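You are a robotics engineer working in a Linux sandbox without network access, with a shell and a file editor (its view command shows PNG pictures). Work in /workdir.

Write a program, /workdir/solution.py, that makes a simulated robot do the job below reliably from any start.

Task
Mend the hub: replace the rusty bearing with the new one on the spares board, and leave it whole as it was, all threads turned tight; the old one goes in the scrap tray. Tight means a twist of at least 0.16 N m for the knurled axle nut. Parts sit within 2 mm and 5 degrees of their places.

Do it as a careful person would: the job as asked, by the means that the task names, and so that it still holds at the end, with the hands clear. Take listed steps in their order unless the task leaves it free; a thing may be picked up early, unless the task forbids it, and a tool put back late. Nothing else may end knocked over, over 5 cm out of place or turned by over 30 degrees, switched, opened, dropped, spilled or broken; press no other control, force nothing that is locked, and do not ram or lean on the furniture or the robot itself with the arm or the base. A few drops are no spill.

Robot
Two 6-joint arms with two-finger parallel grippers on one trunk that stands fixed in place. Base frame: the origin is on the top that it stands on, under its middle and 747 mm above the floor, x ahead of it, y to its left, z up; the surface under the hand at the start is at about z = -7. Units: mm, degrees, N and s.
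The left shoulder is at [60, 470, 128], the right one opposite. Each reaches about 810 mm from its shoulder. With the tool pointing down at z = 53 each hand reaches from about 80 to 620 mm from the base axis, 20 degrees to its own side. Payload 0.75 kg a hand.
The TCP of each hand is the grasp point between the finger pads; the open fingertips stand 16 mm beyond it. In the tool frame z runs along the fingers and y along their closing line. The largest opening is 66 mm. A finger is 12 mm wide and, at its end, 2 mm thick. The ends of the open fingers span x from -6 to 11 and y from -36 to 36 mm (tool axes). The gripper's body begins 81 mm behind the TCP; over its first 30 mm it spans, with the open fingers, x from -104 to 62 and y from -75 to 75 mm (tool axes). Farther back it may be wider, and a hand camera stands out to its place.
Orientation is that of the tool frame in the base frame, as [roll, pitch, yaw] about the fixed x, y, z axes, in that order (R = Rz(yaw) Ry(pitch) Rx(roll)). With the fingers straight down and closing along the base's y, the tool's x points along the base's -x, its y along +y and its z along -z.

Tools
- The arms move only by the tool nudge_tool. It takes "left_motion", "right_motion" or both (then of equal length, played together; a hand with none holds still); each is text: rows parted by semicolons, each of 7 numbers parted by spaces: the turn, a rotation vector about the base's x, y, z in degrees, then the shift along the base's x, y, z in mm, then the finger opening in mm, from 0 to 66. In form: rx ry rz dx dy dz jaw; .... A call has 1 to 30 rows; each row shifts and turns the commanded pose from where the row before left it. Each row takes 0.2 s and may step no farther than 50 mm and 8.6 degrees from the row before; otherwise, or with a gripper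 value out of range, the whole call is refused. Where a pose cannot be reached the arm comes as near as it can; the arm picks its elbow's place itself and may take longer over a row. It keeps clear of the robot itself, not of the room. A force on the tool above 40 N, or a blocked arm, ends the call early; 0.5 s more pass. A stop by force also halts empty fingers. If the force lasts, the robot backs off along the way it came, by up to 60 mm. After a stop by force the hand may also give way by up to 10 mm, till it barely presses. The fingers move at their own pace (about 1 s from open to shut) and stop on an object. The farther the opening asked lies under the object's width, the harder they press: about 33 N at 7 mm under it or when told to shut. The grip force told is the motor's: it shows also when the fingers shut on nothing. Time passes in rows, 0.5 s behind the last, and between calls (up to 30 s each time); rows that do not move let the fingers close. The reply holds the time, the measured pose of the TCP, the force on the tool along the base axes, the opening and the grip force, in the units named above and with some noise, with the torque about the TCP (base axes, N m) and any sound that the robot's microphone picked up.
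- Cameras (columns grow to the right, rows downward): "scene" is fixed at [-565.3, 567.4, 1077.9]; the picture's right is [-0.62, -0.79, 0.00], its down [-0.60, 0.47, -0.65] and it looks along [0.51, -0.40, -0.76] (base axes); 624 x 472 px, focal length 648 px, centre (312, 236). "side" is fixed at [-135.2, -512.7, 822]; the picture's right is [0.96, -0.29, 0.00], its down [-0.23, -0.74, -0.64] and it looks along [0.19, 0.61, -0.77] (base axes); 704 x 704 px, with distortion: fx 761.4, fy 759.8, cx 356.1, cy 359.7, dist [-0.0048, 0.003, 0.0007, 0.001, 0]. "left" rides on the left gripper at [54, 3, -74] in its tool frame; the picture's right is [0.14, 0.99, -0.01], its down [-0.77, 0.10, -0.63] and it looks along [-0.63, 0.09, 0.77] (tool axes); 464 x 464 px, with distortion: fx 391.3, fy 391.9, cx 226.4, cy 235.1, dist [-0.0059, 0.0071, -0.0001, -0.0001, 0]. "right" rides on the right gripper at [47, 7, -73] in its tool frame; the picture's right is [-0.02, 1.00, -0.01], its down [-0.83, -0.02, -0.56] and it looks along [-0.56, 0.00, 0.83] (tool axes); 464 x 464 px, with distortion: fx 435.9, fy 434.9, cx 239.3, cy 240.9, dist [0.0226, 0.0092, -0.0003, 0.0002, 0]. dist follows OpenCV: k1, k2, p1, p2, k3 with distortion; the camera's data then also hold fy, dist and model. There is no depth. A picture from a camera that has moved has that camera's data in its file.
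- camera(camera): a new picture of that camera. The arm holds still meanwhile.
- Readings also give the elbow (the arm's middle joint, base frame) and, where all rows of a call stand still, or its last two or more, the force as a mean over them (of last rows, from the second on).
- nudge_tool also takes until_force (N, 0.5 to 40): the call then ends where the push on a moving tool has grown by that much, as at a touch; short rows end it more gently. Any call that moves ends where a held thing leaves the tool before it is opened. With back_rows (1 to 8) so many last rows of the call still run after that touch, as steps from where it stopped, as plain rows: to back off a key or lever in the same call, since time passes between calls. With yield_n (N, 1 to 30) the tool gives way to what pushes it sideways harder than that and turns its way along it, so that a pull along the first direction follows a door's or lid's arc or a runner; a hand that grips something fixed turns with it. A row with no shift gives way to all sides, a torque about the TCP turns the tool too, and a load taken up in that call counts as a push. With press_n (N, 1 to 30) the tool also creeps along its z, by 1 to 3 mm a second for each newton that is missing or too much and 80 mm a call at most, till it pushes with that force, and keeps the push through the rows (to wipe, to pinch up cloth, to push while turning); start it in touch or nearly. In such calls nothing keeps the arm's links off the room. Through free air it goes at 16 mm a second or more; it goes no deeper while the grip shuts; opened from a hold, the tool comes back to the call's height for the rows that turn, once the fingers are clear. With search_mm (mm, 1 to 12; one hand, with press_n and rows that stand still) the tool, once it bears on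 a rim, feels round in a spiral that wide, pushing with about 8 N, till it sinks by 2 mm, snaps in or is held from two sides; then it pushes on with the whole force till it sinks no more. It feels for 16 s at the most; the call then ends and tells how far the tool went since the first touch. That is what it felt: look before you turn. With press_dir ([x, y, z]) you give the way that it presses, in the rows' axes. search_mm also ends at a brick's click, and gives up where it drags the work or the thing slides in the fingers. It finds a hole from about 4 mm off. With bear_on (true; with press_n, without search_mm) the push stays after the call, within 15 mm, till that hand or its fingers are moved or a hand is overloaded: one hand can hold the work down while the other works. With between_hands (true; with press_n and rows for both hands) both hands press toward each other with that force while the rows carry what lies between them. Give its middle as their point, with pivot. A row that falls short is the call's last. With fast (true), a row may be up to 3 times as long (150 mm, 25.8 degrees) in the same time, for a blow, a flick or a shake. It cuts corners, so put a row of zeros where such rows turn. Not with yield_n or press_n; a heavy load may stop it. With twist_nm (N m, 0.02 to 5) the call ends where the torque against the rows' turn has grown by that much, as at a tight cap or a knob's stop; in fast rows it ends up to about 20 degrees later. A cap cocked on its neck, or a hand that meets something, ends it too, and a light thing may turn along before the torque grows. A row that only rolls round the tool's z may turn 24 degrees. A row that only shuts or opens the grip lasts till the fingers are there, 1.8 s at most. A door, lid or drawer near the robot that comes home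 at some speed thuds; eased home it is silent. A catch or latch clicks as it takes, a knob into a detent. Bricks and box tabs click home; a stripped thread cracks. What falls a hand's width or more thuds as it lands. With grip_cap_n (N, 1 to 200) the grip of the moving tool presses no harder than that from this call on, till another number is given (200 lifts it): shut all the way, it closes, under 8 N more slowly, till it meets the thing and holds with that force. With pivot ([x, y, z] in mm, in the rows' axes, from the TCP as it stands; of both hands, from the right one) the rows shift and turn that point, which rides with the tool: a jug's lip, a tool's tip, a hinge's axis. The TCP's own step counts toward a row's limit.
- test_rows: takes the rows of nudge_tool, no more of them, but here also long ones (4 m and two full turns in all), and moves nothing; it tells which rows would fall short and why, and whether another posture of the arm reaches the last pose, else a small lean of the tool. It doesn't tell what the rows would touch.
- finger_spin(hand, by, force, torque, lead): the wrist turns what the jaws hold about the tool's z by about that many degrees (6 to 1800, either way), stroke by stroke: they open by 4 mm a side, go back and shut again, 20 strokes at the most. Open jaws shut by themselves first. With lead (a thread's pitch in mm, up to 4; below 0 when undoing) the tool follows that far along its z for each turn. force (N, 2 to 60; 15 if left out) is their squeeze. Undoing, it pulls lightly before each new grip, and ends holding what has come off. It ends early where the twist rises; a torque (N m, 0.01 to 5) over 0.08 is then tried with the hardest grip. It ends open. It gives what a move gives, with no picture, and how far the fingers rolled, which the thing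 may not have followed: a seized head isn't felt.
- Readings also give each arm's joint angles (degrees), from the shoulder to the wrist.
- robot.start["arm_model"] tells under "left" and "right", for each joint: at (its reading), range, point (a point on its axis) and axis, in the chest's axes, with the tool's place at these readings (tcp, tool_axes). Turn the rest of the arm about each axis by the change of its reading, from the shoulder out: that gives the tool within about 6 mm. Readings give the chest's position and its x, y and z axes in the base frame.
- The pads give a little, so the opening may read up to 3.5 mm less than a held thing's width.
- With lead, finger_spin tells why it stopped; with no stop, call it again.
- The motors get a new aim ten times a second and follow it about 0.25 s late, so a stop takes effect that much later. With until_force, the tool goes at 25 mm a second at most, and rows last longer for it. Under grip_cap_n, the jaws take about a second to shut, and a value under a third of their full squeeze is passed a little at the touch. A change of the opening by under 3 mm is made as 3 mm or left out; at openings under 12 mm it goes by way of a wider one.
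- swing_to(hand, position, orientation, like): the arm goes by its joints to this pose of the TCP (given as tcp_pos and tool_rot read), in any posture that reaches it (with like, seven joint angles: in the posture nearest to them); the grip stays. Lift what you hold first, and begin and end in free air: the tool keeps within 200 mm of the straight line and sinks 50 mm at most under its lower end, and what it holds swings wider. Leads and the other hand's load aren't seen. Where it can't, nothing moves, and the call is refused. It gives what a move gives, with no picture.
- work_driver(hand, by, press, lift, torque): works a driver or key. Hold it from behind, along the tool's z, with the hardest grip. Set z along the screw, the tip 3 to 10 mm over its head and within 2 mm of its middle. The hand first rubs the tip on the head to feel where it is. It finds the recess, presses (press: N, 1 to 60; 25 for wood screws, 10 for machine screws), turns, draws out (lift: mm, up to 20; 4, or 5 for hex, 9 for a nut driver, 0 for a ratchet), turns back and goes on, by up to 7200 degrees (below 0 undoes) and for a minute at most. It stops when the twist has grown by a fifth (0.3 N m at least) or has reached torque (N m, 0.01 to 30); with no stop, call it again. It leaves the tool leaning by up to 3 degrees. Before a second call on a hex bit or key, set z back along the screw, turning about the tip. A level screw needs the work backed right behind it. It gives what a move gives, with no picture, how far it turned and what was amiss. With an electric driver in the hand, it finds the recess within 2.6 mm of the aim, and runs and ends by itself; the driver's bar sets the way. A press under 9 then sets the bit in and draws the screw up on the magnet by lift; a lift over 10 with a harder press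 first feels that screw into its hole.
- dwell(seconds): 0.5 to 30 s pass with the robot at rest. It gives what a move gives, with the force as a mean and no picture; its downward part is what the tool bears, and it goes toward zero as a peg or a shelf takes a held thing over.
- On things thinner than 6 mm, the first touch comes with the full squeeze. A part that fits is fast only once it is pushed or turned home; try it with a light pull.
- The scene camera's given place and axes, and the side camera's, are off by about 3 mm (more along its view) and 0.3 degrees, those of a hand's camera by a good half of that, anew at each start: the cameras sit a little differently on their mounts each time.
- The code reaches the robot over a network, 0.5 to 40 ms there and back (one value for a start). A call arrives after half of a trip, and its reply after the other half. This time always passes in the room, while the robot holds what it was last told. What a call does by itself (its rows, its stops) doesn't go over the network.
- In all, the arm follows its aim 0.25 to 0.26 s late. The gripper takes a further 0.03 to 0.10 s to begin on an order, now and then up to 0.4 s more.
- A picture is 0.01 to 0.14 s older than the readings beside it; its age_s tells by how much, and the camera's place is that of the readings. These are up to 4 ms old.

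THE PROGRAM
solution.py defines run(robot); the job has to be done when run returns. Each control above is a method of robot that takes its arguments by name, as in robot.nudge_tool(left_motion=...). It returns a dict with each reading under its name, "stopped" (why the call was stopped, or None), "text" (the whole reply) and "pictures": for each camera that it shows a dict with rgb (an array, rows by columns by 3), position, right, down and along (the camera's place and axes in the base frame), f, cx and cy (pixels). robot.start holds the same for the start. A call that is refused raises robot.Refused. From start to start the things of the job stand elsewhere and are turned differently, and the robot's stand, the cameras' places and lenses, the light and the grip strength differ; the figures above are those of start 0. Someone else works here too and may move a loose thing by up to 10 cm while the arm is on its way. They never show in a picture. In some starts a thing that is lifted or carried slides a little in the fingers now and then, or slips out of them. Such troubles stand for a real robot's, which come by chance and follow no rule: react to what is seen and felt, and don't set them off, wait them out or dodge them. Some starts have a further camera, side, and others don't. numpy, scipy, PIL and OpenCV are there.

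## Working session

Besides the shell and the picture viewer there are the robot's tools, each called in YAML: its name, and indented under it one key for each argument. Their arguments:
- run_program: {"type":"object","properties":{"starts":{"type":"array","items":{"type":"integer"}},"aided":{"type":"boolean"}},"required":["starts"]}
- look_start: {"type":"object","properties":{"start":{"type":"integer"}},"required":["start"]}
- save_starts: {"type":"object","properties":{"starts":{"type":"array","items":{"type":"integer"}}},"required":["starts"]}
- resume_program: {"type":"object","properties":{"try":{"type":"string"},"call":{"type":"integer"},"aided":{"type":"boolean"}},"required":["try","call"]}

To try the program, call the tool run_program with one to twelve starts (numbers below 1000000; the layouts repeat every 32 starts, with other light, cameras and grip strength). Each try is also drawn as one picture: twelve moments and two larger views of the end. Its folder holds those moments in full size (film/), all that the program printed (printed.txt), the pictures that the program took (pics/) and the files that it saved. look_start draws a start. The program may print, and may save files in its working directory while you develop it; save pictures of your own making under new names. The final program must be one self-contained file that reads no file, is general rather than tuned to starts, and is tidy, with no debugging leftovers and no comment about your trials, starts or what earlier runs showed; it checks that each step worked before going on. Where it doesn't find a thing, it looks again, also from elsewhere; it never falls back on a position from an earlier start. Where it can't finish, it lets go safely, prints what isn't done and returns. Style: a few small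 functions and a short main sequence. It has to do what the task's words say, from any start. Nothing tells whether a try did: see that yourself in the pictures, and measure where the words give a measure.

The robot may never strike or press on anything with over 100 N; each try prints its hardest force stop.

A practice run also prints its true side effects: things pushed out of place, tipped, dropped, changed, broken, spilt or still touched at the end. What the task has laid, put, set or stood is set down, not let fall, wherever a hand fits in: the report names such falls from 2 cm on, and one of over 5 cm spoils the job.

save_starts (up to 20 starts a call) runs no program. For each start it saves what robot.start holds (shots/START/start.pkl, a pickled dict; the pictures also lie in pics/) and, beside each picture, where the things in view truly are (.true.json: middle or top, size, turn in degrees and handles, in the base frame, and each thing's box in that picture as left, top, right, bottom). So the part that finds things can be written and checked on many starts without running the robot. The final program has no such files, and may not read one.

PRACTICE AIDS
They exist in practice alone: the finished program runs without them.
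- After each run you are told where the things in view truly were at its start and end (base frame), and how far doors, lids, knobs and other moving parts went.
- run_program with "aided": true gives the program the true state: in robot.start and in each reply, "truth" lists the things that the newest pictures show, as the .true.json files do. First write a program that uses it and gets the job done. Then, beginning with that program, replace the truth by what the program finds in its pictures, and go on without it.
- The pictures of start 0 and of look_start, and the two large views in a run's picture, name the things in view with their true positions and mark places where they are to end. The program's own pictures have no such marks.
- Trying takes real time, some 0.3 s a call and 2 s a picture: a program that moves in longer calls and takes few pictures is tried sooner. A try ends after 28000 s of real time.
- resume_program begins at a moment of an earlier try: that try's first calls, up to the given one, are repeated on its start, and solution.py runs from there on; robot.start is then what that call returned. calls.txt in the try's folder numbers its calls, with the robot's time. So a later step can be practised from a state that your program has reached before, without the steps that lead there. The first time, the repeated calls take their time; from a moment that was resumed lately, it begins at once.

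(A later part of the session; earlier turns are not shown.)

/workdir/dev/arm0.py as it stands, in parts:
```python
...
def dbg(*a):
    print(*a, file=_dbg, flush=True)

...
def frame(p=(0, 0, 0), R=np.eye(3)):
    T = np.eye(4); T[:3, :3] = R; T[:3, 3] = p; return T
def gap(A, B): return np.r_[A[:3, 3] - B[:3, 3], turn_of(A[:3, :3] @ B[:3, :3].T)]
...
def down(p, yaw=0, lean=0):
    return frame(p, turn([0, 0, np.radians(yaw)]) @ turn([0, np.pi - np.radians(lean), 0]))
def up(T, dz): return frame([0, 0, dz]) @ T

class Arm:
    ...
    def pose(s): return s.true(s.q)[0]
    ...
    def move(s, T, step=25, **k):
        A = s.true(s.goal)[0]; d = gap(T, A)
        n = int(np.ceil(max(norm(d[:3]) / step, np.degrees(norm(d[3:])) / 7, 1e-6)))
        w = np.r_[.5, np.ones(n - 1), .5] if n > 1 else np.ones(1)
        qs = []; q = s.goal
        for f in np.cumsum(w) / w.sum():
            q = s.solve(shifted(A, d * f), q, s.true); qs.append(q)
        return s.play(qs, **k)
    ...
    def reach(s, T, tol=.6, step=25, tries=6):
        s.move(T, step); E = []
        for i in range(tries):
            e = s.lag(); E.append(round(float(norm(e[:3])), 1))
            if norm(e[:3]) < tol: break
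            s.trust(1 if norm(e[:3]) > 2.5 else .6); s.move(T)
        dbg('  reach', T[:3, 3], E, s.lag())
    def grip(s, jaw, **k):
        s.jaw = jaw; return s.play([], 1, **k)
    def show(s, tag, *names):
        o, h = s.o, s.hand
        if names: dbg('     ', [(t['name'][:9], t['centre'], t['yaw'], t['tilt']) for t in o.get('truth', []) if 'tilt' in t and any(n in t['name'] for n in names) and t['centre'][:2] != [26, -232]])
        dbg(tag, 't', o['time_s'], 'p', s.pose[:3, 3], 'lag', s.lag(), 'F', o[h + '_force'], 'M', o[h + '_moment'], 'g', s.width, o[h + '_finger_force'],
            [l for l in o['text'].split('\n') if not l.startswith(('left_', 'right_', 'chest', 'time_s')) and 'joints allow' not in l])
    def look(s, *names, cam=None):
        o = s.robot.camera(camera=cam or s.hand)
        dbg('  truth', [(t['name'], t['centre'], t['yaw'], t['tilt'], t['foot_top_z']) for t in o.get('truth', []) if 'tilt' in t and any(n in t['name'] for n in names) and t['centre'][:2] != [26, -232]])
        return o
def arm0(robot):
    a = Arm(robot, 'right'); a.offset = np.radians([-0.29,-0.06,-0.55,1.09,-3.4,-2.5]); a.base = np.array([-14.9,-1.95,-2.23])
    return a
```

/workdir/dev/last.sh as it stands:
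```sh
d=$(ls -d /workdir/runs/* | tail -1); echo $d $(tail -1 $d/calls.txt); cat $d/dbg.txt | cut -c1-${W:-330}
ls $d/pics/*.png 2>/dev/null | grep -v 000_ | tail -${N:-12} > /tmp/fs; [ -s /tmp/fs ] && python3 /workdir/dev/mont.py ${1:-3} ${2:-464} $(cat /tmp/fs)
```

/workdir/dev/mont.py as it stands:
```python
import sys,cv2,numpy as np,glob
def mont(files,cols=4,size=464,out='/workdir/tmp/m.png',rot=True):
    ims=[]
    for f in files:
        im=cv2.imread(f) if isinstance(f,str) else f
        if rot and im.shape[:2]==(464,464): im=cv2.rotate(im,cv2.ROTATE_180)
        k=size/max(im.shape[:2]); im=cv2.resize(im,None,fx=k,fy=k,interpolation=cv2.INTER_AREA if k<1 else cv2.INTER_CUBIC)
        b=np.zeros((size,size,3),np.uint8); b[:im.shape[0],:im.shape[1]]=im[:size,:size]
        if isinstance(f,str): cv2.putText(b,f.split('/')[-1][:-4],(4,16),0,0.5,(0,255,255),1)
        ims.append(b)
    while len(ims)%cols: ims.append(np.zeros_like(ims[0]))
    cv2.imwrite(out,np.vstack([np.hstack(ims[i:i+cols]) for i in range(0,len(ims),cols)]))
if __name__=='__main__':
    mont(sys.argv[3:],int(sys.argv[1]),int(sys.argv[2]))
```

```bash
cd /workdir && N=8 W=140 bash dev/last.sh 4 | grep -v "truth \[\]"
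```

```text
/workdir/runs/017_start0 311 387.6 s nudge_tool
  reach [116.52 -14.74 171.64] [8.3, 0.9] [ 0.3  -0.85  0.2   0.34 -0.07  0.06]
  reach [116.52 -14.74  69.77] [0.8] [ 0.49 -0.46 -0.47 -0.12  0.13  0.08]
10 59 [ 0.52 -0.63 -1.52] [-0.6, 1.4, 4.8]
10 56 [ 0.43 -0.52 -0.25] [1.0, 0.9, 7.4]
10 53 [ 0.54 -0.13  2.68] [0.2, 0.3, 13.3]
10 50 [0.75 0.56 5.6 ] [-1.0, -2.2, 14.6]
      [('axle stan', [117.0, -12.0, 66.0], -107.0, 0), ('rusty bea', [117.0, -12.0, 45.0], -105.0, 0)]
end t 277.3 p [117.27 -14.17  63.5 ] lag [ 0.75  0.56  5.6   0.37  0.03 -0.05] F [-1.0, -2.2, 14.6] M [0.7, 0.01, 0.0] g 49.9 0.1 []
  reach [116.05 -17.39 170.92] [1.5] [ 0.15  0.31  1.49  0.25 -0.05 -0.02]
  reach [116.05 -17.39  69.05] [0.4] [-0.21 -0.35  0.08  0.41 -0.29  0.13]
20 59 [-0.39 -0.62 -0.27] [0.7, 1.1, 5.5]
20 56 [-0.05 -0.5  -0.72] [0.0, 1.9, 5.4]
20 53 [-0.13 -0.27 -0.78] [0.8, 3.0, 4.8]
20 50 [-0.38 -0.26 -0.3 ] [0.7, 1.3, 5.2]
20 47 [-0.13 -0.14 -0.64] [0.1, 0.9, 5.1]
20 44 [-0.32 -0.22  0.11] [-0.2, 1.9, 4.3]
20 41 [-0.51  0.1   0.06] [0.1, 0.4, 3.7]
20 38 [-0.29  0.21  0.84] [0.5, -1.0, 8.3]
20 35 [-0.19  0.7   3.83] [-2.5, -10.5, 10.2]
      [('axle stan', [117.0, -12.0, 66.0], -107.0, 0), ('rusty bea', [117.0, -12.0, 45.0], -105.0, 0)]
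end t 294.0 p [115.86 -16.69  46.18] lag [-0.19  0.7   3.83  0.62 -0.27  0.09] F [-2.5, -10.5, 10.2] M [1.31, -0.23, -0.01] g 49.9 0.0 []
  reach [115.61 -19.88 169.74] [2.9, 2.4] [-0.26 -0.01 -2.38 -0.16 -0.11  0.4 ]
  reach [115.61 -19.88  67.87] [2.1] [-0.08  0.51 -2.06 -0.27 -0.14 -0.07]
30 59 [ 0.05 -0.47 -1.9 ] [0.7, 0.9, 5.3]
30 56 [-0.55 -0.42 -3.57] [0.2, 2.2, 4.4]
30 53 [-1.05  0.07 -2.25] [0.3, 1.9, 5.1]
30 50 [-1.23 -0.51 -2.61] [-0.8, 1.7, 5.0]
30 47 [-1.4  -0.39 -2.35] [-0.7, 0.3, 5.5]
30 44 [-0.99  0.31 -2.37] [0.0, 1.4, 5.4]
30 41 [-0.95 -0.06 -2.54] [1.0, 1.4, 6.1]
30 38 [-1.11 -0.43 -2.5 ] [0.3, 1.8, 5.5]
30 35 [-0.94  0.58 -3.03] [0.5, 1.6, 6.0]
      [('axle stan', [117.0, -12.0, 66.0], -107.0, 0), ('rusty bea', [117.0, -12.0, 45.0], -105.0, 0)]
end t 312.2 p [114.67 -19.3   38.14] lag [-0.94  0.58 -3.03 -0.03 -0.02  0.36] F [0.5, 1.6, 6.0] M [-0.23, 0.1, -0.09] g 49.9 0.0 []
  reach [115.61 -19.88  57.  ] [1.9, 1.1, 1.3, 2.4, 1.7, 2.0] [-0.43  0.2  -1.74 -0.43  0.01  0.27]
      [('axle stan', [117.0, -12.0, 66.0], -107.0, 0), ('rusty bea', [117.0, -12.0, 45.0], -105.0, 0)]
grip t 320.9 p [116.82 -19.41  55.69] lag [ 1.21  0.47 -1.3  -0.26 -0.13  0.22] F [0.9, 4.1, 0.6] M [-0.26, 0.1, -0.02] g 30.1 32.7 []
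      [('axle stan', [117.0, -12.0, 66.0], -107.0, 0), ('rusty bea', [116.0, -13.0, 154.0], -105.0, 0)]
off t 324.7 p [115.25 -19.64 165.01] lag [-0.37  0.23  0.22 -0.34  0.04  0.15] F [0.3, 1.8, -7.3] M [0.27, 0.1, -0.01] g 30.1 33.0 []
  reach [115.61 -19.88 156.88] [2.0, 2.2, 0.4] [ 0.27  0.05  0.29  0.15 -0.04 -0.27]
      [('axle stan', [117.0, -12.0, 66.0], -107.0, 0), ('rusty bea', [117.0, -13.0, 147.0], -106.0, 0)]
over (0, 0) t 327.6 p [115.88 -19.83 157.18] lag [ 0.27  0.05  0.29  0.15 -0.04 -0.27] F [2.4, 10.3, -2.3] M [0.25, 0.08, -0.04] g 30.1 33.3
      [('axle stan', [117.0, -12.0, 66.0], -107.0, 0), ('rusty bea', [117.0, -12.0, 133.0], -106.0, 0)]
in t 329.5 p [116.52 -19.51 143.54] lag [ 0.91  0.36  0.5   0.15 -0.05 -0.31] F [0.8, 1.9, 5.2] M [-0.27, 0.14, -0.03] g 30.1 33.0 []
  reach [116.61 -19.88 156.88] [0.6] [ 0.12 -0.53  0.16 -0.03  0.09 -0.42]
      [('axle stan', [117.0, -12.0, 66.0], -107.0, 0), ('rusty bea', [117.0, -13.0, 146.0], -106.0, 0)]
over (1, 0) t 332.1 p [116.73 -20.41 157.04] lag [ 0.12 -0.53  0.16 -0.03  0.09 -0.42] F [-1.4, 1.4, 3.7] M [-0.28, -0.09, 0.04] g 30.1 33.2
      [('axle stan', [117.0, -12.0, 66.0], -107.0, 0), ('rusty bea', [117.0, -12.0, 133.0], -106.0, 1)]
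in t 334.1 p [116.63 -19.61 143.74] lag [ 0.02  0.27  0.7   0.11  0.21 -0.29] F [-0.4, 1.4, 5.1] M [-0.28, 0.15, -0.03] g 30.1 33.4 []
  reach [117.11 -19.88 156.88] [1.2, 2.6, 2.0, 2.7, 2.6, 1.2] [-0.24  0.29  1.11 -0.32  0.12 -0.13]
      [('axle stan', [117.0, -12.0, 66.0], -107.0, 0), ('rusty bea', [118.0, -12.0, 147.0], -106.0, 0)]
over (1.5, 0) t 341.4 p [116.87 -19.59 158.  ] lag [-0.24  0.29  1.11 -0.32  0.12 -0.13] F [-0.9, -4.2, -5.7] M [0.22, 0.01, 0.03] g 30.1 32
      [('axle stan', [117.0, -12.0, 66.0], -107.0, 0), ('rusty bea', [117.0, -10.0, 142.0], -103.0, 12)]
in t 343.4 p [116.68 -17.4  152.39] lag [-0.43  2.48  9.35  1.15 -0.21  0.11] F [-0.8, -2.7, 16.0] M [-0.14, 0.12, -0.08] g 30.1 32.5 []
  reach [117.61 -19.88 156.88] [1.7, 0.6] [ 0.26 -0.32 -0.44 -0.12  0.05  0.05]
      [('axle stan', [117.0, -12.0, 66.0], -107.0, 0), ('rusty bea', [118.0, -13.0, 146.0], -103.0, 14)]
over (2, 0) t 347.0 p [117.87 -20.2  156.45] lag [ 0.26 -0.32 -0.44 -0.12  0.05  0.05] F [-0.6, 1.4, 4.6] M [-0.2, -0.05, 0.02] g 30.1 32.5 
      [('axle stan', [117.0, -12.0, 66.0], -107.0, 0), ('rusty bea', [117.0, -11.0, 140.0], -103.0, 13)]
in t 348.9 p [116.65 -17.93 150.6 ] lag [-0.97  1.95  7.56  0.7   0.05  0.1 ] F [-1.0, -3.5, 15.8] M [-0.11, 0.06, -0.04] g 30.1 32.3 []
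  reach [118.11 -19.88 156.88] [0.3] [ 0.18  0.14  0.13  0.17 -0.02  0.04]
      [('axle stan', [117.0, -12.0, 66.0], -106.0, 0), ('rusty bea', [119.0, -13.0, 147.0], -103.0, 13)]
over (2.5, 0) t 351.6 p [118.29 -19.74 157.01] lag [ 0.18  0.14  0.13  0.17 -0.02  0.04] F [-1.3, 0.9, 4.9] M [-0.3, -0.08, 0.0] g 30.1 32.7
      [('axle stan', [117.0, -12.0, 66.0], -106.0, 0), ('rusty bea', [117.0, -11.0, 140.0], -103.0, 12)]
in t 353.5 p [116.59 -18.01 150.35] lag [-1.52  1.87  7.31  0.52  0.22 -0.33] F [-1.6, -1.0, 14.3] M [-0.09, 0.16, -0.1] g 30.1 33.0 []
  reach [118.61 -19.88 156.88] [0.3] [ 0.05  0.05 -0.29  0.15 -0.09 -0.1 ]
      [('axle stan', [116.0, -12.0, 66.0], -106.0, 0), ('rusty bea', [119.0, -13.0, 146.0], -103.0, 12)]
over (3, 0) t 356.2 p [118.66 -19.83 156.6 ] lag [ 0.05  0.05 -0.29  0.15 -0.09 -0.1 ] F [-0.7, 0.6, 5.5] M [-0.29, -0.06, 0.01] g 30.1 32.5
      [('axle stan', [116.0, -12.0, 66.0], -106.0, 0), ('rusty bea', [117.0, -10.0, 142.0], -102.0, 15)]
in t 358.1 p [116.29 -16.68 152.26] lag [-2.32  3.2   9.22  0.97 -0.09  0.16] F [-1.8, -0.8, 16.4] M [-0.17, 0.08, -0.04] g 30.1 33.0 []
  reach [115.61 -18.88 156.88] [1.2] [-0.78  0.08  0.9  -0.19 -0.11 -0.43]
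      [('axle stan', [116.0, -12.0, 66.0], -106.0, 0), ('rusty bea', [115.0, -12.0, 148.0], -102.0, 17)]
over (0, 1) t 360.8 p [114.83 -18.8  157.79] lag [-0.78  0.08  0.9  -0.19 -0.11 -0.43] F [1.3, -0.3, 4.0] M [-0.25, 0.15, -0.05] g 30.1 32.7
      [('axle stan', [116.0, -12.0, 66.0], -106.0, 0), ('rusty bea', [116.0, -11.0, 141.0], -102.0, 16)]
in t 362.8 p [116.15 -17.73 150.75] lag [ 0.54  1.14  7.71  0.69 -0.31 -0.48] F [-0.4, -4.5, 16.0] M [-0.16, 0.13, -0.07] g 30.1 33.0 []
  reach [115.61 -17.88 156.88] [0.4] [ 0.28  0.26  0.18  0.05 -0.02 -0.17]
      [('axle stan', [116.0, -12.0, 66.0], -106.0, 0), ('rusty bea', [116.0, -11.0, 147.0], -102.0, 16)]
over (0, 2) t 365.4 p [115.89 -17.62 157.06] lag [ 0.28  0.26  0.18  0.05 -0.02 -0.17] F [-0.4, 0.7, 4.5] M [-0.31, -0.08, 0.03] g 30.1 33.2
      [('axle stan', [116.0, -12.0, 66.0], -106.0, 0), ('rusty bea', [117.0, -10.0, 141.0], -102.0, 16)]
in t 367.4 p [116.36 -16.75 151.  ] lag [ 0.75  1.13  7.96  0.85 -0.09 -0.45] F [-0.8, -7.0, 12.4] M [0.24, 0.12, -0.04] g 30.1 33.2 []
  reach [115.61 -16.88 156.88] [0.6] [ 0.08 -0.05  0.58  0.05 -0.03 -0.07]
      [('axle stan', [116.0, -12.0, 66.0], -106.0, 0), ('rusty bea', [116.0, -11.0, 148.0], -101.0, 16)]
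over (0, 3) t 370.1 p [115.69 -16.92 157.47] lag [ 0.08 -0.05  0.58  0.05 -0.03 -0.07] F [-1.3, 1.1, 4.9] M [-0.33, -0.08, 0.04] g 30.1 33.0
      [('axle stan', [116.0, -12.0, 66.0], -106.0, 0), ('rusty bea', [117.0, -10.0, 142.0], -101.0, 18)]
in t 372.0 p [116.58 -16.14 151.77] lag [ 0.96  0.74  8.73  0.65 -0.06 -0.35] F [0.4, -4.4, 15.5] M [-0.19, 0.17, -0.09] g 30.1 33.0 []
  reach [115.61 -21.88 156.88] [2.9, 0.7] [ 0.38 -0.45  0.31  0.21 -0.26  0.02]
      [('axle stan', [116.0, -12.0, 66.0], -106.0, 0), ('rusty bea', [116.0, -16.0, 148.0], -101.0, 19)]
over (0, -2) t 375.6 p [115.99 -22.33 157.19] lag [ 0.38 -0.45  0.31  0.21 -0.26  0.02] F [2.2, 15.0, 0.7] M [-0.26, 0.13, -0.07] g 30.1 33.
      [('axle stan', [116.0, -12.0, 66.0], -106.0, 0), ('rusty bea', [116.0, -11.0, 141.0], -100.0, 17)]
in t 377.6 p [116.34 -17.5  150.61] lag [ 0.73  4.38  7.57  1.31 -0.42  0.21] F [0.3, 3.9, 15.2] M [-0.09, 0.09, -0.04] g 30.1 32.6 []
  reach [113.61 -19.88 156.88] [2.7, 2.7, 2.3, 2.6, 1.0] [-0.14  0.55  0.8   0.21 -0.23  0.14]
      [('axle stan', [116.0, -12.0, 66.0], -106.0, 0), ('rusty bea', [114.0, -13.0, 148.0], -101.0, 18)]
over (-2, 0) t 384.0 p [113.47 -19.33 157.68] lag [-0.14  0.55  0.8   0.21 -0.23  0.14] F [0.7, 6.9, 2.3] M [-0.23, 0.13, -0.04] g 30.1 33.6
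      [('axle stan', [116.0, -12.0, 66.0], -106.0, 0), ('rusty bea', [116.0, -11.0, 141.0], -101.0, 17)]
in t 385.9 p [116.47 -17.27 150.44] lag [ 2.86  2.61  7.4   1.04 -0.13 -0.46] F [0.7, -1.0, 16.1] M [-0.17, 0.15, -0.1] g 30.1 33.2 []
```

View /workdir/tmp/m.png

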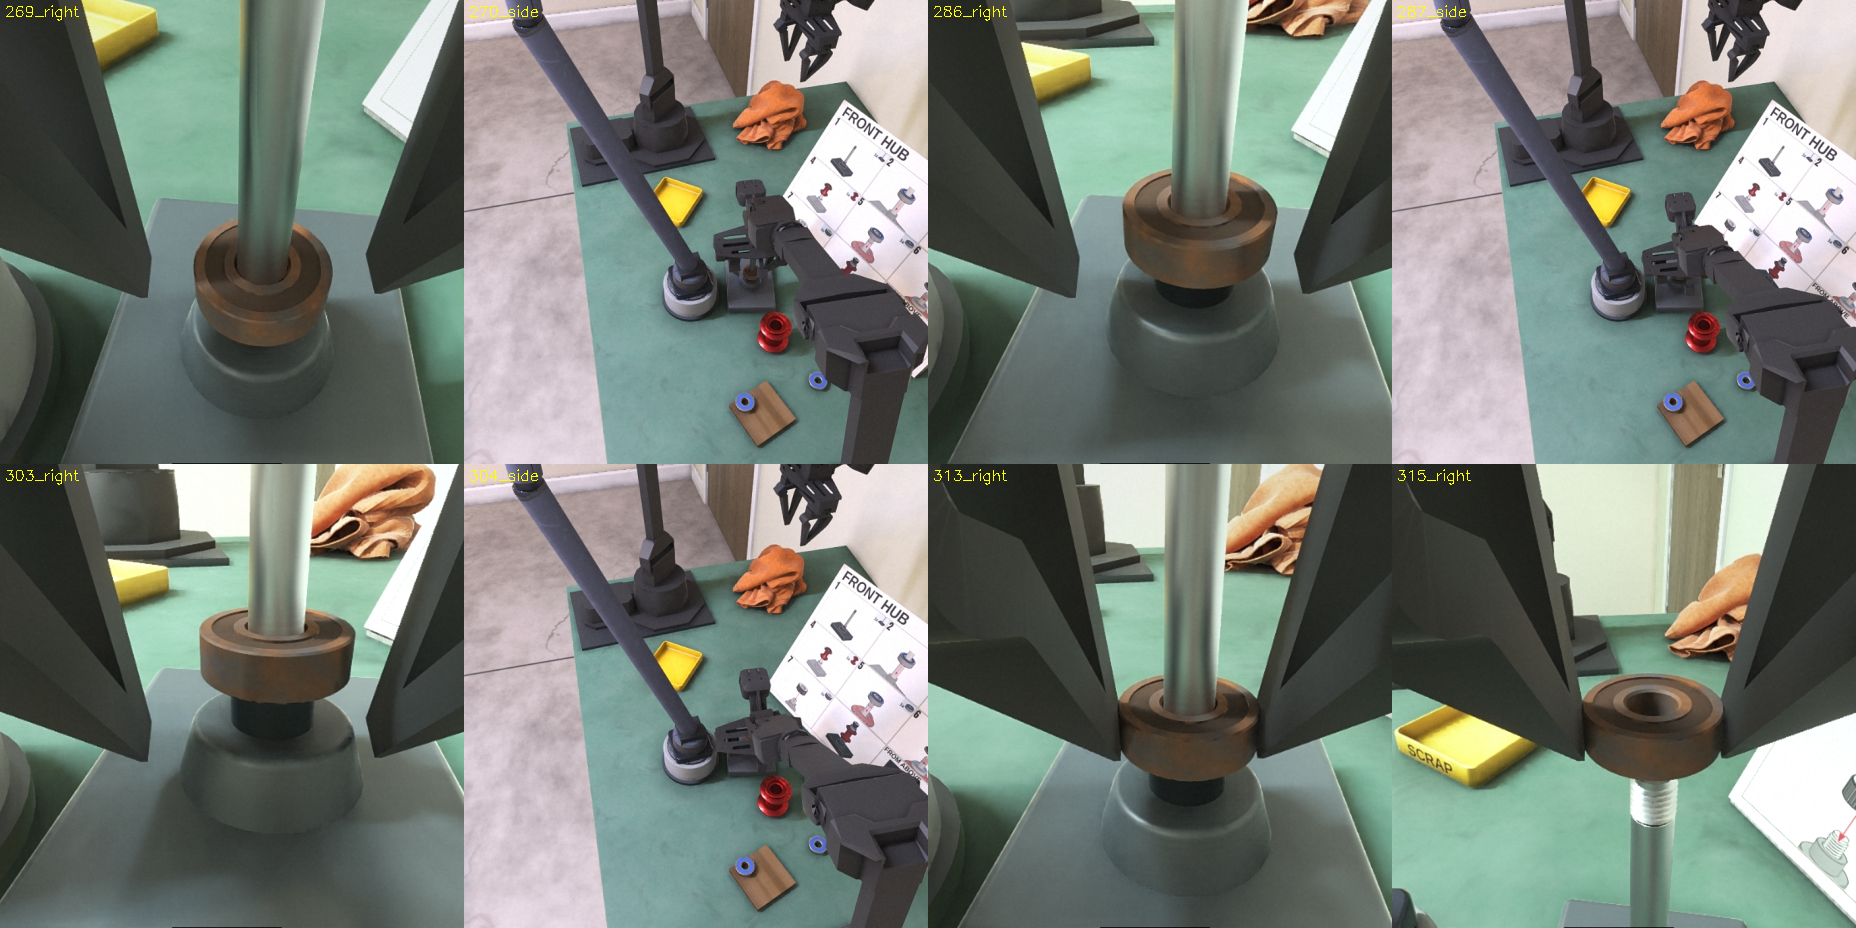

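```bash
cd /workdir && cat > dev/e15.py <<'EOF'
def tb(a):
    return [(t['centre'], t['tilt']) for t in a.o.get('truth', []) if t['name'] == 'bearing' and t['centre'][:2] != [26, -232]]
def run(robot):
    a = arm0(robot); N = ('stand', 'bearing'); Z = -7.3; S = .989; H = np.array([117, -12]); tip = frame([0, 0, -16]); rng = np.random.default_rng(0)
    a.move(up(a.pose, 200 - a.pose[2, 3]), 12)
    for lean in (0, 25):
        G = frame([0, 0, -11.5 + (lean > 0)])
        B = lambda z: down([160, -230, Z + z], 40, lean) @ G
        P = lambda z, d=(0, 0): down([*(H + d), Z + (148 + 5) * S + z], 80, lean) @ G
        a.jaw = 50; a.move(B(190)); a.reach(B(30), tol=1.5); a.move(B(5.5), 4); a.grip(20); a.look(); a.show('grip', *N); a.move(B(190)); a.move(P(40)); a.reach(P(12), tol=1.5); a.look()
        for i in range(16):
            d = rng.uniform(-1.6, 1.6, 2); L = []
            a.move(P(7, d), 4)
            for z in np.arange(3, -6, -1.5):
                a.move(P(z, d)); e = gap(a.pose, P(0))[:3]; L.append(e.round(1))
                if e[2] < -3 or e[2] - z > 3.5: break
            dbg('IN ' if e[2] < -2.2 else 'no ', d.round(1), *L, tb(a)); a.move(P(12, d), 4)
        a.move(P(3, (.5, 3)), 3)
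        for z in np.arange(0, -10, -1.5):
            a.move(P(z, (.5, 3))); dbg('press', z, gap(a.pose, P(0))[:3], a.o['right_force'], tb(a))
        a.move(P(40), 8); a.look(); a.move(B(190)); a.move(B(30)); a.move(B(6), 4); a.grip(50); a.move(B(190))
EOF
cat dev/arm0.py dev/e15.py > solution.py
```

```text
(no output)
```

resume_program:
  try: "014_start0"
  call: 213
  aided: true

```text
start 0: the program ran to its end; ended at 600 s after 280 calls; force stops 0; side effects: none; picture: runs/018_start0/film.png
truly, at the start (base frame, mm): axle stand middle [124.0, -10.0, 66.0], turned -114.0 degrees; bearing middle [26.0, -232.0, 6.0], turned -92.0 degrees; hub shell middle [124.0, -10.0, 78.0], turned -114.0 degrees; bearing middle [124.0, -10.0, 110.0], turned -114.0 degrees; dust cap middle [124.0, -10.0, 122.0], turned -114.0 degrees; knurled axle nut middle [124.0, -10.0, 138.0], turned 176.0 degrees; scrap tray top [31.0, 247.0, -4.0], turned 138.0 degrees; hub leaflet middle [358.0, -44.0, 125.0], turned -74.0 degrees; orange t-shirt middle [358.0, 458.0, 25.0], its own corners (two of the hem, then the upper outer ends) [[348.0, 544.0, -6.0], [362.0, 466.0, -6.0], [257.0, 415.0, -6.0], [435.0, 511.0, -6.0]], the middle of its top edge [325.0, 370.0, -5.0], 21% lying open; scrap tray middle [31.0, 247.0, 3.0], turned -42.0 degrees; spares board middle [49.0, -253.0, -3.0], turned -74.0 degrees
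truly, at the end (base frame, mm): axle stand middle [117.0, -12.0, 66.0], turned -107.0 degrees; bearing middle [26.0, -232.0, 6.0], turned -92.0 degrees; spacer tube middle [199.0, -109.0, 20.0], turned -104.0 degrees; hub shell middle [116.0, -134.0, 24.0], turned -127.0 degrees; bearing middle [161.0, -226.0, -3.0], turned -113.0 degrees; dust cap middle [217.0, -249.0, -1.0], turned -33.0 degrees; knurled axle nut middle [209.0, -192.0, -2.0], turned -22.0 degrees; rusty bearing middle [117.0, -12.0, 45.0], turned -105.0 degrees; scrap tray top [31.0, 247.0, -4.0], turned 138.0 degrees; spares board middle [49.0, -253.0, -3.0], turned -74.0 degrees; hub leaflet middle [358.0, -44.0, 125.0], turned -74.0 degrees; orange t-shirt middle [358.0, 458.0, 25.0], its own corners (two of the hem, then the upper outer ends) [[348.0, 544.0, -6.0], [362.0, 466.0, -6.0], [257.0, 415.0, -6.0], [435.0, 511.0, -6.0]], the middle of its top edge [325.0, 370.0, -5.0], 21% lying open; scrap tray middle [31.0, 247.0, 3.0], turned -42.0 degrees
```

```bash
cd /workdir && N=6 W=200 bash dev/last.sh 3 | grep -v "truth \[\]" | sed 's/  */ /g'
```

```text
/workdir/runs/018_start0 493 599.7 s nudge_tool
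 reach [ 160. -230. 34.2] [7.9, 0.6] [ 0.04 0.6 -0.21 -0.1 0.01 0.7 ]
 [('axle stan', [117.0, -12.0, 66.0], -107.0, 0), ('bearing', [160.0, -230.0, -3.0], -106.0, 0), ('rusty bea', [117.0, -12.0, 45.0], -105.0, 0)]
grip t 276.7 p [ 160.39 -230.01 9.02] lag [ 0.39 -0.01 -0.68 0.01 -0.05 0.21] F [0.5, 0.9, 4.4] M [-0.03, -0.03, 0.02] g 30.1 33.0 []
 reach [117. -12. 167.52] [2.8, 1.2] [-0.47 -1.02 0.42 -0.27 0.01 -0.06]
IN [ 0.4 -0.7] [ 0.6 -1. 3.8] [ 1.2 -1.4 1.6] [ 1.1 -1. -1.3] [ 1. -1. -1.3] [ 0.7 -0.7 -2.4] [ 0.8 -0.8 -4.6] [([117.0, -12.0, 140.0], 0)]
no [-1.5 -1.5] [-0.4 -2.1 2. ] [-0.6 -2.2 2. ] [-0.6 -2.2 1.5] [-0.6 -2.3 0.2] [-0.6 -2.2 -0.2] [-0.5 -2. -0.2] [([116.0, -14.0, 144.0], 0)]
no [1. 1.3] [2.4 0.6 2.7] [2.2 0.6 0.9] [ 2.4 0.8 -0. ] [2.5 1.1 0. ] [ 2.5 1. -0.1] [ 2.6 1. -0.1] [([119.0, -11.0, 144.0], 0)]
IN [0.3 0.7] [2.4 0.1 4.2] [ 2.2 -0.4 0.3] [ 1.1 -0.2 -1.3] [ 0.7 -0.8 -1.4] [ 0.7 -0.5 -2.9] [ 0.6 -0.7 -4.4] [([117.0, -12.0, 140.0], 1)]
no [0.1 1.4] [1. 0.6 2.9] [ 1.1 0.6 -0. ] [ 1. 0.8 -0.5] [ 0.9 0.3 -1.1] [ 0.9 0.3 -1.3] [ 0.8 0.5 -2.1] [([117.0, -11.0, 143.0], 6)]
no [ 1. -1.6] [ 2.7 -1.9 4.1] [ 2.7 -2.2 0.5] [ 2.5 -3. 0.9] [ 2.5 -2.5 0.5] [ 2.8 -1.9 -0.1] [ 2.8 -1.7 -0.1] [([119.0, -13.0, 145.0], 5)]
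no [ 1.1 -1.5] [ 2.5 -2. 5. ] [ 2.6 -2.1 2.7] [ 2.8 -2.4 0.2] [ 2.9 -1.9 0.2] [ 2.8 -1.5 0.2] [ 2.9 -1. 0.1] [([119.0, -13.0, 145.0], 5)]
no [ 0.7 -1. ] [ 2.5 -2.3 2.9] [ 2.6 -1.8 1.4] [ 2.7 -1.4 -0. ] [ 2.6 -1. -0.2] [ 2.6 -0.3 -0.3] [ 2.6 -0.3 -0.2] [([119.0, -12.0, 145.0], 5)]
IN [1.2 0.1] [ 2.3 -0.6 1.9] [ 2.1 -1.2 0.1] [ 2.3 -0.6 -0.1] [ 1.3 0.3 -1.4] [ 0.8 -0.1 -3.3] [([117.0, -12.0, 142.0], 6)]
no [-0.6 -0.2] [ 1. -0.3 5.5] [ 0.7 -0.3 2.8] [ 0.3 -0.7 1.8] [-0.2 -0. 1.8] [-0.2 -0.4 0.5] [-0.1 -0.2 -0.8] [([116.0, -12.0, 144.0], 5)]
no [-1.5 -1.2] [-0.7 -0.9 4.7] [-0.8 -0.8 2.4] [-0.6 -0.8 0.3] [-0.6 -0.9 -0.2] [-0.4 -0.2 -1. ] [ 0. 0. -1.6] [([117.0, -12.0, 143.0], 5)]
no [0.5 0.5] [2.1 0.1 4. ] [2.2 0.1 2.2] [2.1 0.2 0.6] [ 1.9 0.9 -0.9] [ 1.9 1. -0.9] [ 2.3 1.4 -0.7] [([119.0, -10.0, 144.0], 5)]
no [ 0.4 -0.4] [ 2.3 -0.7 4.3] [ 2.2 -1.2 4.1] [ 2.5 -1. 3.4] [ 2.4 -0.7 1.7] [ 2.5 -0.6 0. ] [ 2.4 -0.5 -0.4] [([119.0, -12.0, 144.0], 5)]
no [1.6 1.5] [2.6 0.8 3.7] [3.2 1.6 1.9] [ 3.5 1.3 -0.2] [ 3.5 1.7 -0.4] [ 3.5 2.1 -0.5] [ 3.5 2.4 -0.4] [([120.0, -9.0, 144.0], 5)]
no [0.6 0.5] [2.8 0.7 4.7] [3.3 0.8 2.5] [3.3 0.7 2.6] [2.8 0.7 1. ] [ 2.8 0.8 -0.4] [ 2.9 1.1 -0.4] [([120.0, -10.0, 144.0], 5)]
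no [ 0.6 -0.4] [ 2.4 -0.8 4.4] [ 2.6 -0.1 3.2] [ 2.6 -0.5 2.8] [ 2.4 -0.9 0. ] [ 2.5 0. -0.4] [ 2.5 0. -0.4] [([119.0, -12.0, 144.0], 5)]
press 0.0 [2.53 3.17 0.99] [0.1, 0.9, 4.6] [([119.0, -8.0, 146.0], 5)]
press -1.5 [ 2.74 3.28 -0.72] [0.4, 1.5, 6.0] [([119.0, -8.0, 144.0], 5)]
press -3.0 [ 2.64 3.88 -0.57] [1.2, 1.0, 6.3] [([119.0, -8.0, 144.0], 5)]
press -4.5 [ 2.64 3.88 -0.57] [0.8, 1.8, 7.2] [([119.0, -8.0, 144.0], 5)]
press -6.0 [ 2.64 3.98 -0.57] [1.2, 6.2, 13.4] [([119.0, -7.0, 144.0], 5)]
press -7.5 [ 2.64 4.18 -0.64] [2.4, 6.9, 15.8] [([119.0, -7.0, 144.0], 5)]
press -9.0 [ 2.94 4.59 -0.8 ] [1.8, 6.7, 17.3] [([119.0, -7.0, 144.0], 5)]
STOPPED stopped in row 6 (right hand): the arm was blocked (upper arm on something outside); the commanded pose is now the measured one
 reach [ 156.6 -232.85 32.22] [1.3] [-0.07 0.79 1.01 -0.33 0.36 0.06]
 [('axle stan', [117.0, -12.0, 66.0], -107.0, 0), ('bearing', [159.0, -226.0, -2.0], -113.0, 0), ('rusty bea', [117.0, -12.0, 45.0], -105.0, 0)]
grip t 455.2 p [ 155.09 -230.56 10.13] lag [-1.51 2.3 2.42 0.05 0.23 0.28] F [-2.9, -4.7, 12.4] M [-0.19, 0.02, -0.15] g 29.8 31.3 ['hardest press of base, trunk or arm so far: 36 N', 'stops s
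STOPPED stopped in row 10 (right hand): the arm was blocked (upper arm on something outside); the commanded pose is now the measured one
 reach [116.23 -16.37 165.53] [5.2, 1.6, 3.1, 1.2] [ 1.02 -0.3 0.47 0.25 -0.09 0.09]
no [-1.2 0.7] [0.6 1.6 3. ] [0.6 1.6 3. ] [0.6 1.9 3. ] [0.7 2.8 2.7] [([117.0, -7.0, 145.0], 1)]
no [ 0.1 -0.6] [ 1.2 -0.7 2.7] [ 1.2 -0.8 2.7] [ 1.3 -0.2 2.8] [1.5 0.5 2.8] [([118.0, -9.0, 145.0], 1)]
no [-0. 1.2] [1.7 2.4 2.6] [1.8 2.8 2.9] [2. 3.2 2.9] [1.8 3.8 2.7] [([119.0, -6.0, 144.0], 0)]
no [ 1.4 -0.5] [ 1.8 -0.8 4.9] [ 1.7 -0.3 2.5] [2.1 0.9 2.6] [2.2 1.3 2.7] [([119.0, -8.0, 144.0], 0)]
no [ 0.2 -0.6] [1.5 0.3 2.7] [1.6 0.2 2.7] [1.5 0.4 2.7] [1.8 1.2 2.7] [([118.0, -9.0, 144.0], 1)]
no [ 0.3 -0.5] [1.4 0.1 2.5] [1.4 0.1 2.6] [1.4 0.2 2.6] [1.4 1. 2.5] [([118.0, -9.0, 144.0], 1)]
no [-0.3 1.2] [0.9 1.6 2.7] [0.9 2.5 2.4] [0.9 2.9 2.4] [1.4 3.5 2.4] [([118.0, -6.0, 144.0], 1)]
no [-0.9 0.4] [1.1 1.3 2.6] [1.2 1.7 2.5] [1.3 1.8 2.5] [1.4 2.2 2.6] [([118.0, -7.0, 144.0], 1)]
no [-1.3 1.1] [0.7 1.7 2.4] [0.9 2.6 2.4] [0.9 2.9 2.5] [1.3 3.4 2.4] [([118.0, -6.0, 144.0], 1)]
no [ 0.9 -0.8] [ 2.2 -0.4 4.4] [ 2.5 -0.6 2.7] [2.8 0.2 2.8] [3.1 1.2 2.4] [([119.0, -8.0, 144.0], 1)]
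no [ 1.2 -1.4] [ 2.5 -1. 2.7] [2.7 0.1 2.6] [2.9 0.8 2.5] [2.9 1.5 2.5] [([119.0, -8.0, 144.0], 1)]
no [-0.5 -1.1] [ 1.9 -0.1 2.5] [1.9 0.6 2.5] [1.9 1.6 2.5] [2. 2.3 2.5] [([119.0, -7.0, 144.0], 1)]
no [-0.2 0.9] [1.8 2.1 2.3] [1.8 2. 2.3] [1.8 2.1 2.3] [1.9 3.3 2.3] [([118.0, -6.0, 144.0], 1)]
no [-0.9 -1.4] [ 1.5 -0.8 5. ] [ 1. -0.9 2.3] [ 0.9 -0.9 2.2] [ 0.9 -0.5 1.8] [ 1. -0.1 1.4] [([118.0, -10.0, 143.0], 7)]
no [-0.3 -1. ] [ 0.9 -0. 1.5] [0.8 0. 1.2] [0.9 0.5 1.1] [0.9 0.4 1. ] [0.8 0.5 1. ] [([117.0, -10.0, 143.0], 10)]
no [-1.3 0.3] [0.5 0.9 1.8] [0.8 1. 1.3] [0.8 1.1 1.3] [0.9 1.4 1. ] [1.2 1.9 0.6] [([117.0, -9.0, 143.0], 15)]
press 0.0 [2.36 5.37 1.25] [0.4, 2.3, 8.0] [([119.0, -5.0, 143.0], 15)]
press -1.5 [2.36 5.84 0.91] [-0.8, 4.4, 10.0] [([119.0, -5.0, 143.0], 15)]
press -3.0 [2.38 6.13 0.94] [-1.0, 1.7, 9.6] [([119.0, -4.0, 143.0], 15)]
press -4.5 [2.48 7.11 1.18] [-0.8, 1.6, 11.8] [([119.0, -4.0, 143.0], 14)]
press -6.0 [2.1 7.6 1.03] [0.5, 3.6, 12.1] [([119.0, -3.0, 143.0], 14)]
press -7.5 [2.42 8.07 0.79] [-0.3, 2.0, 13.4] [([119.0, -2.0, 143.0], 14)]
press -9.0 [2.53 8.55 0.63] [0.0, 3.1, 15.4] [([119.0, -2.0, 143.0], 14)]
STOPPED stopped in row 11 (right hand): the arm was blocked (upper arm on something outside); the commanded pose is now the measured one
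STOPPED stopped in row 10 (right hand): the arm was blocked (upper arm on something outside); the commanded pose is now the measured one
```

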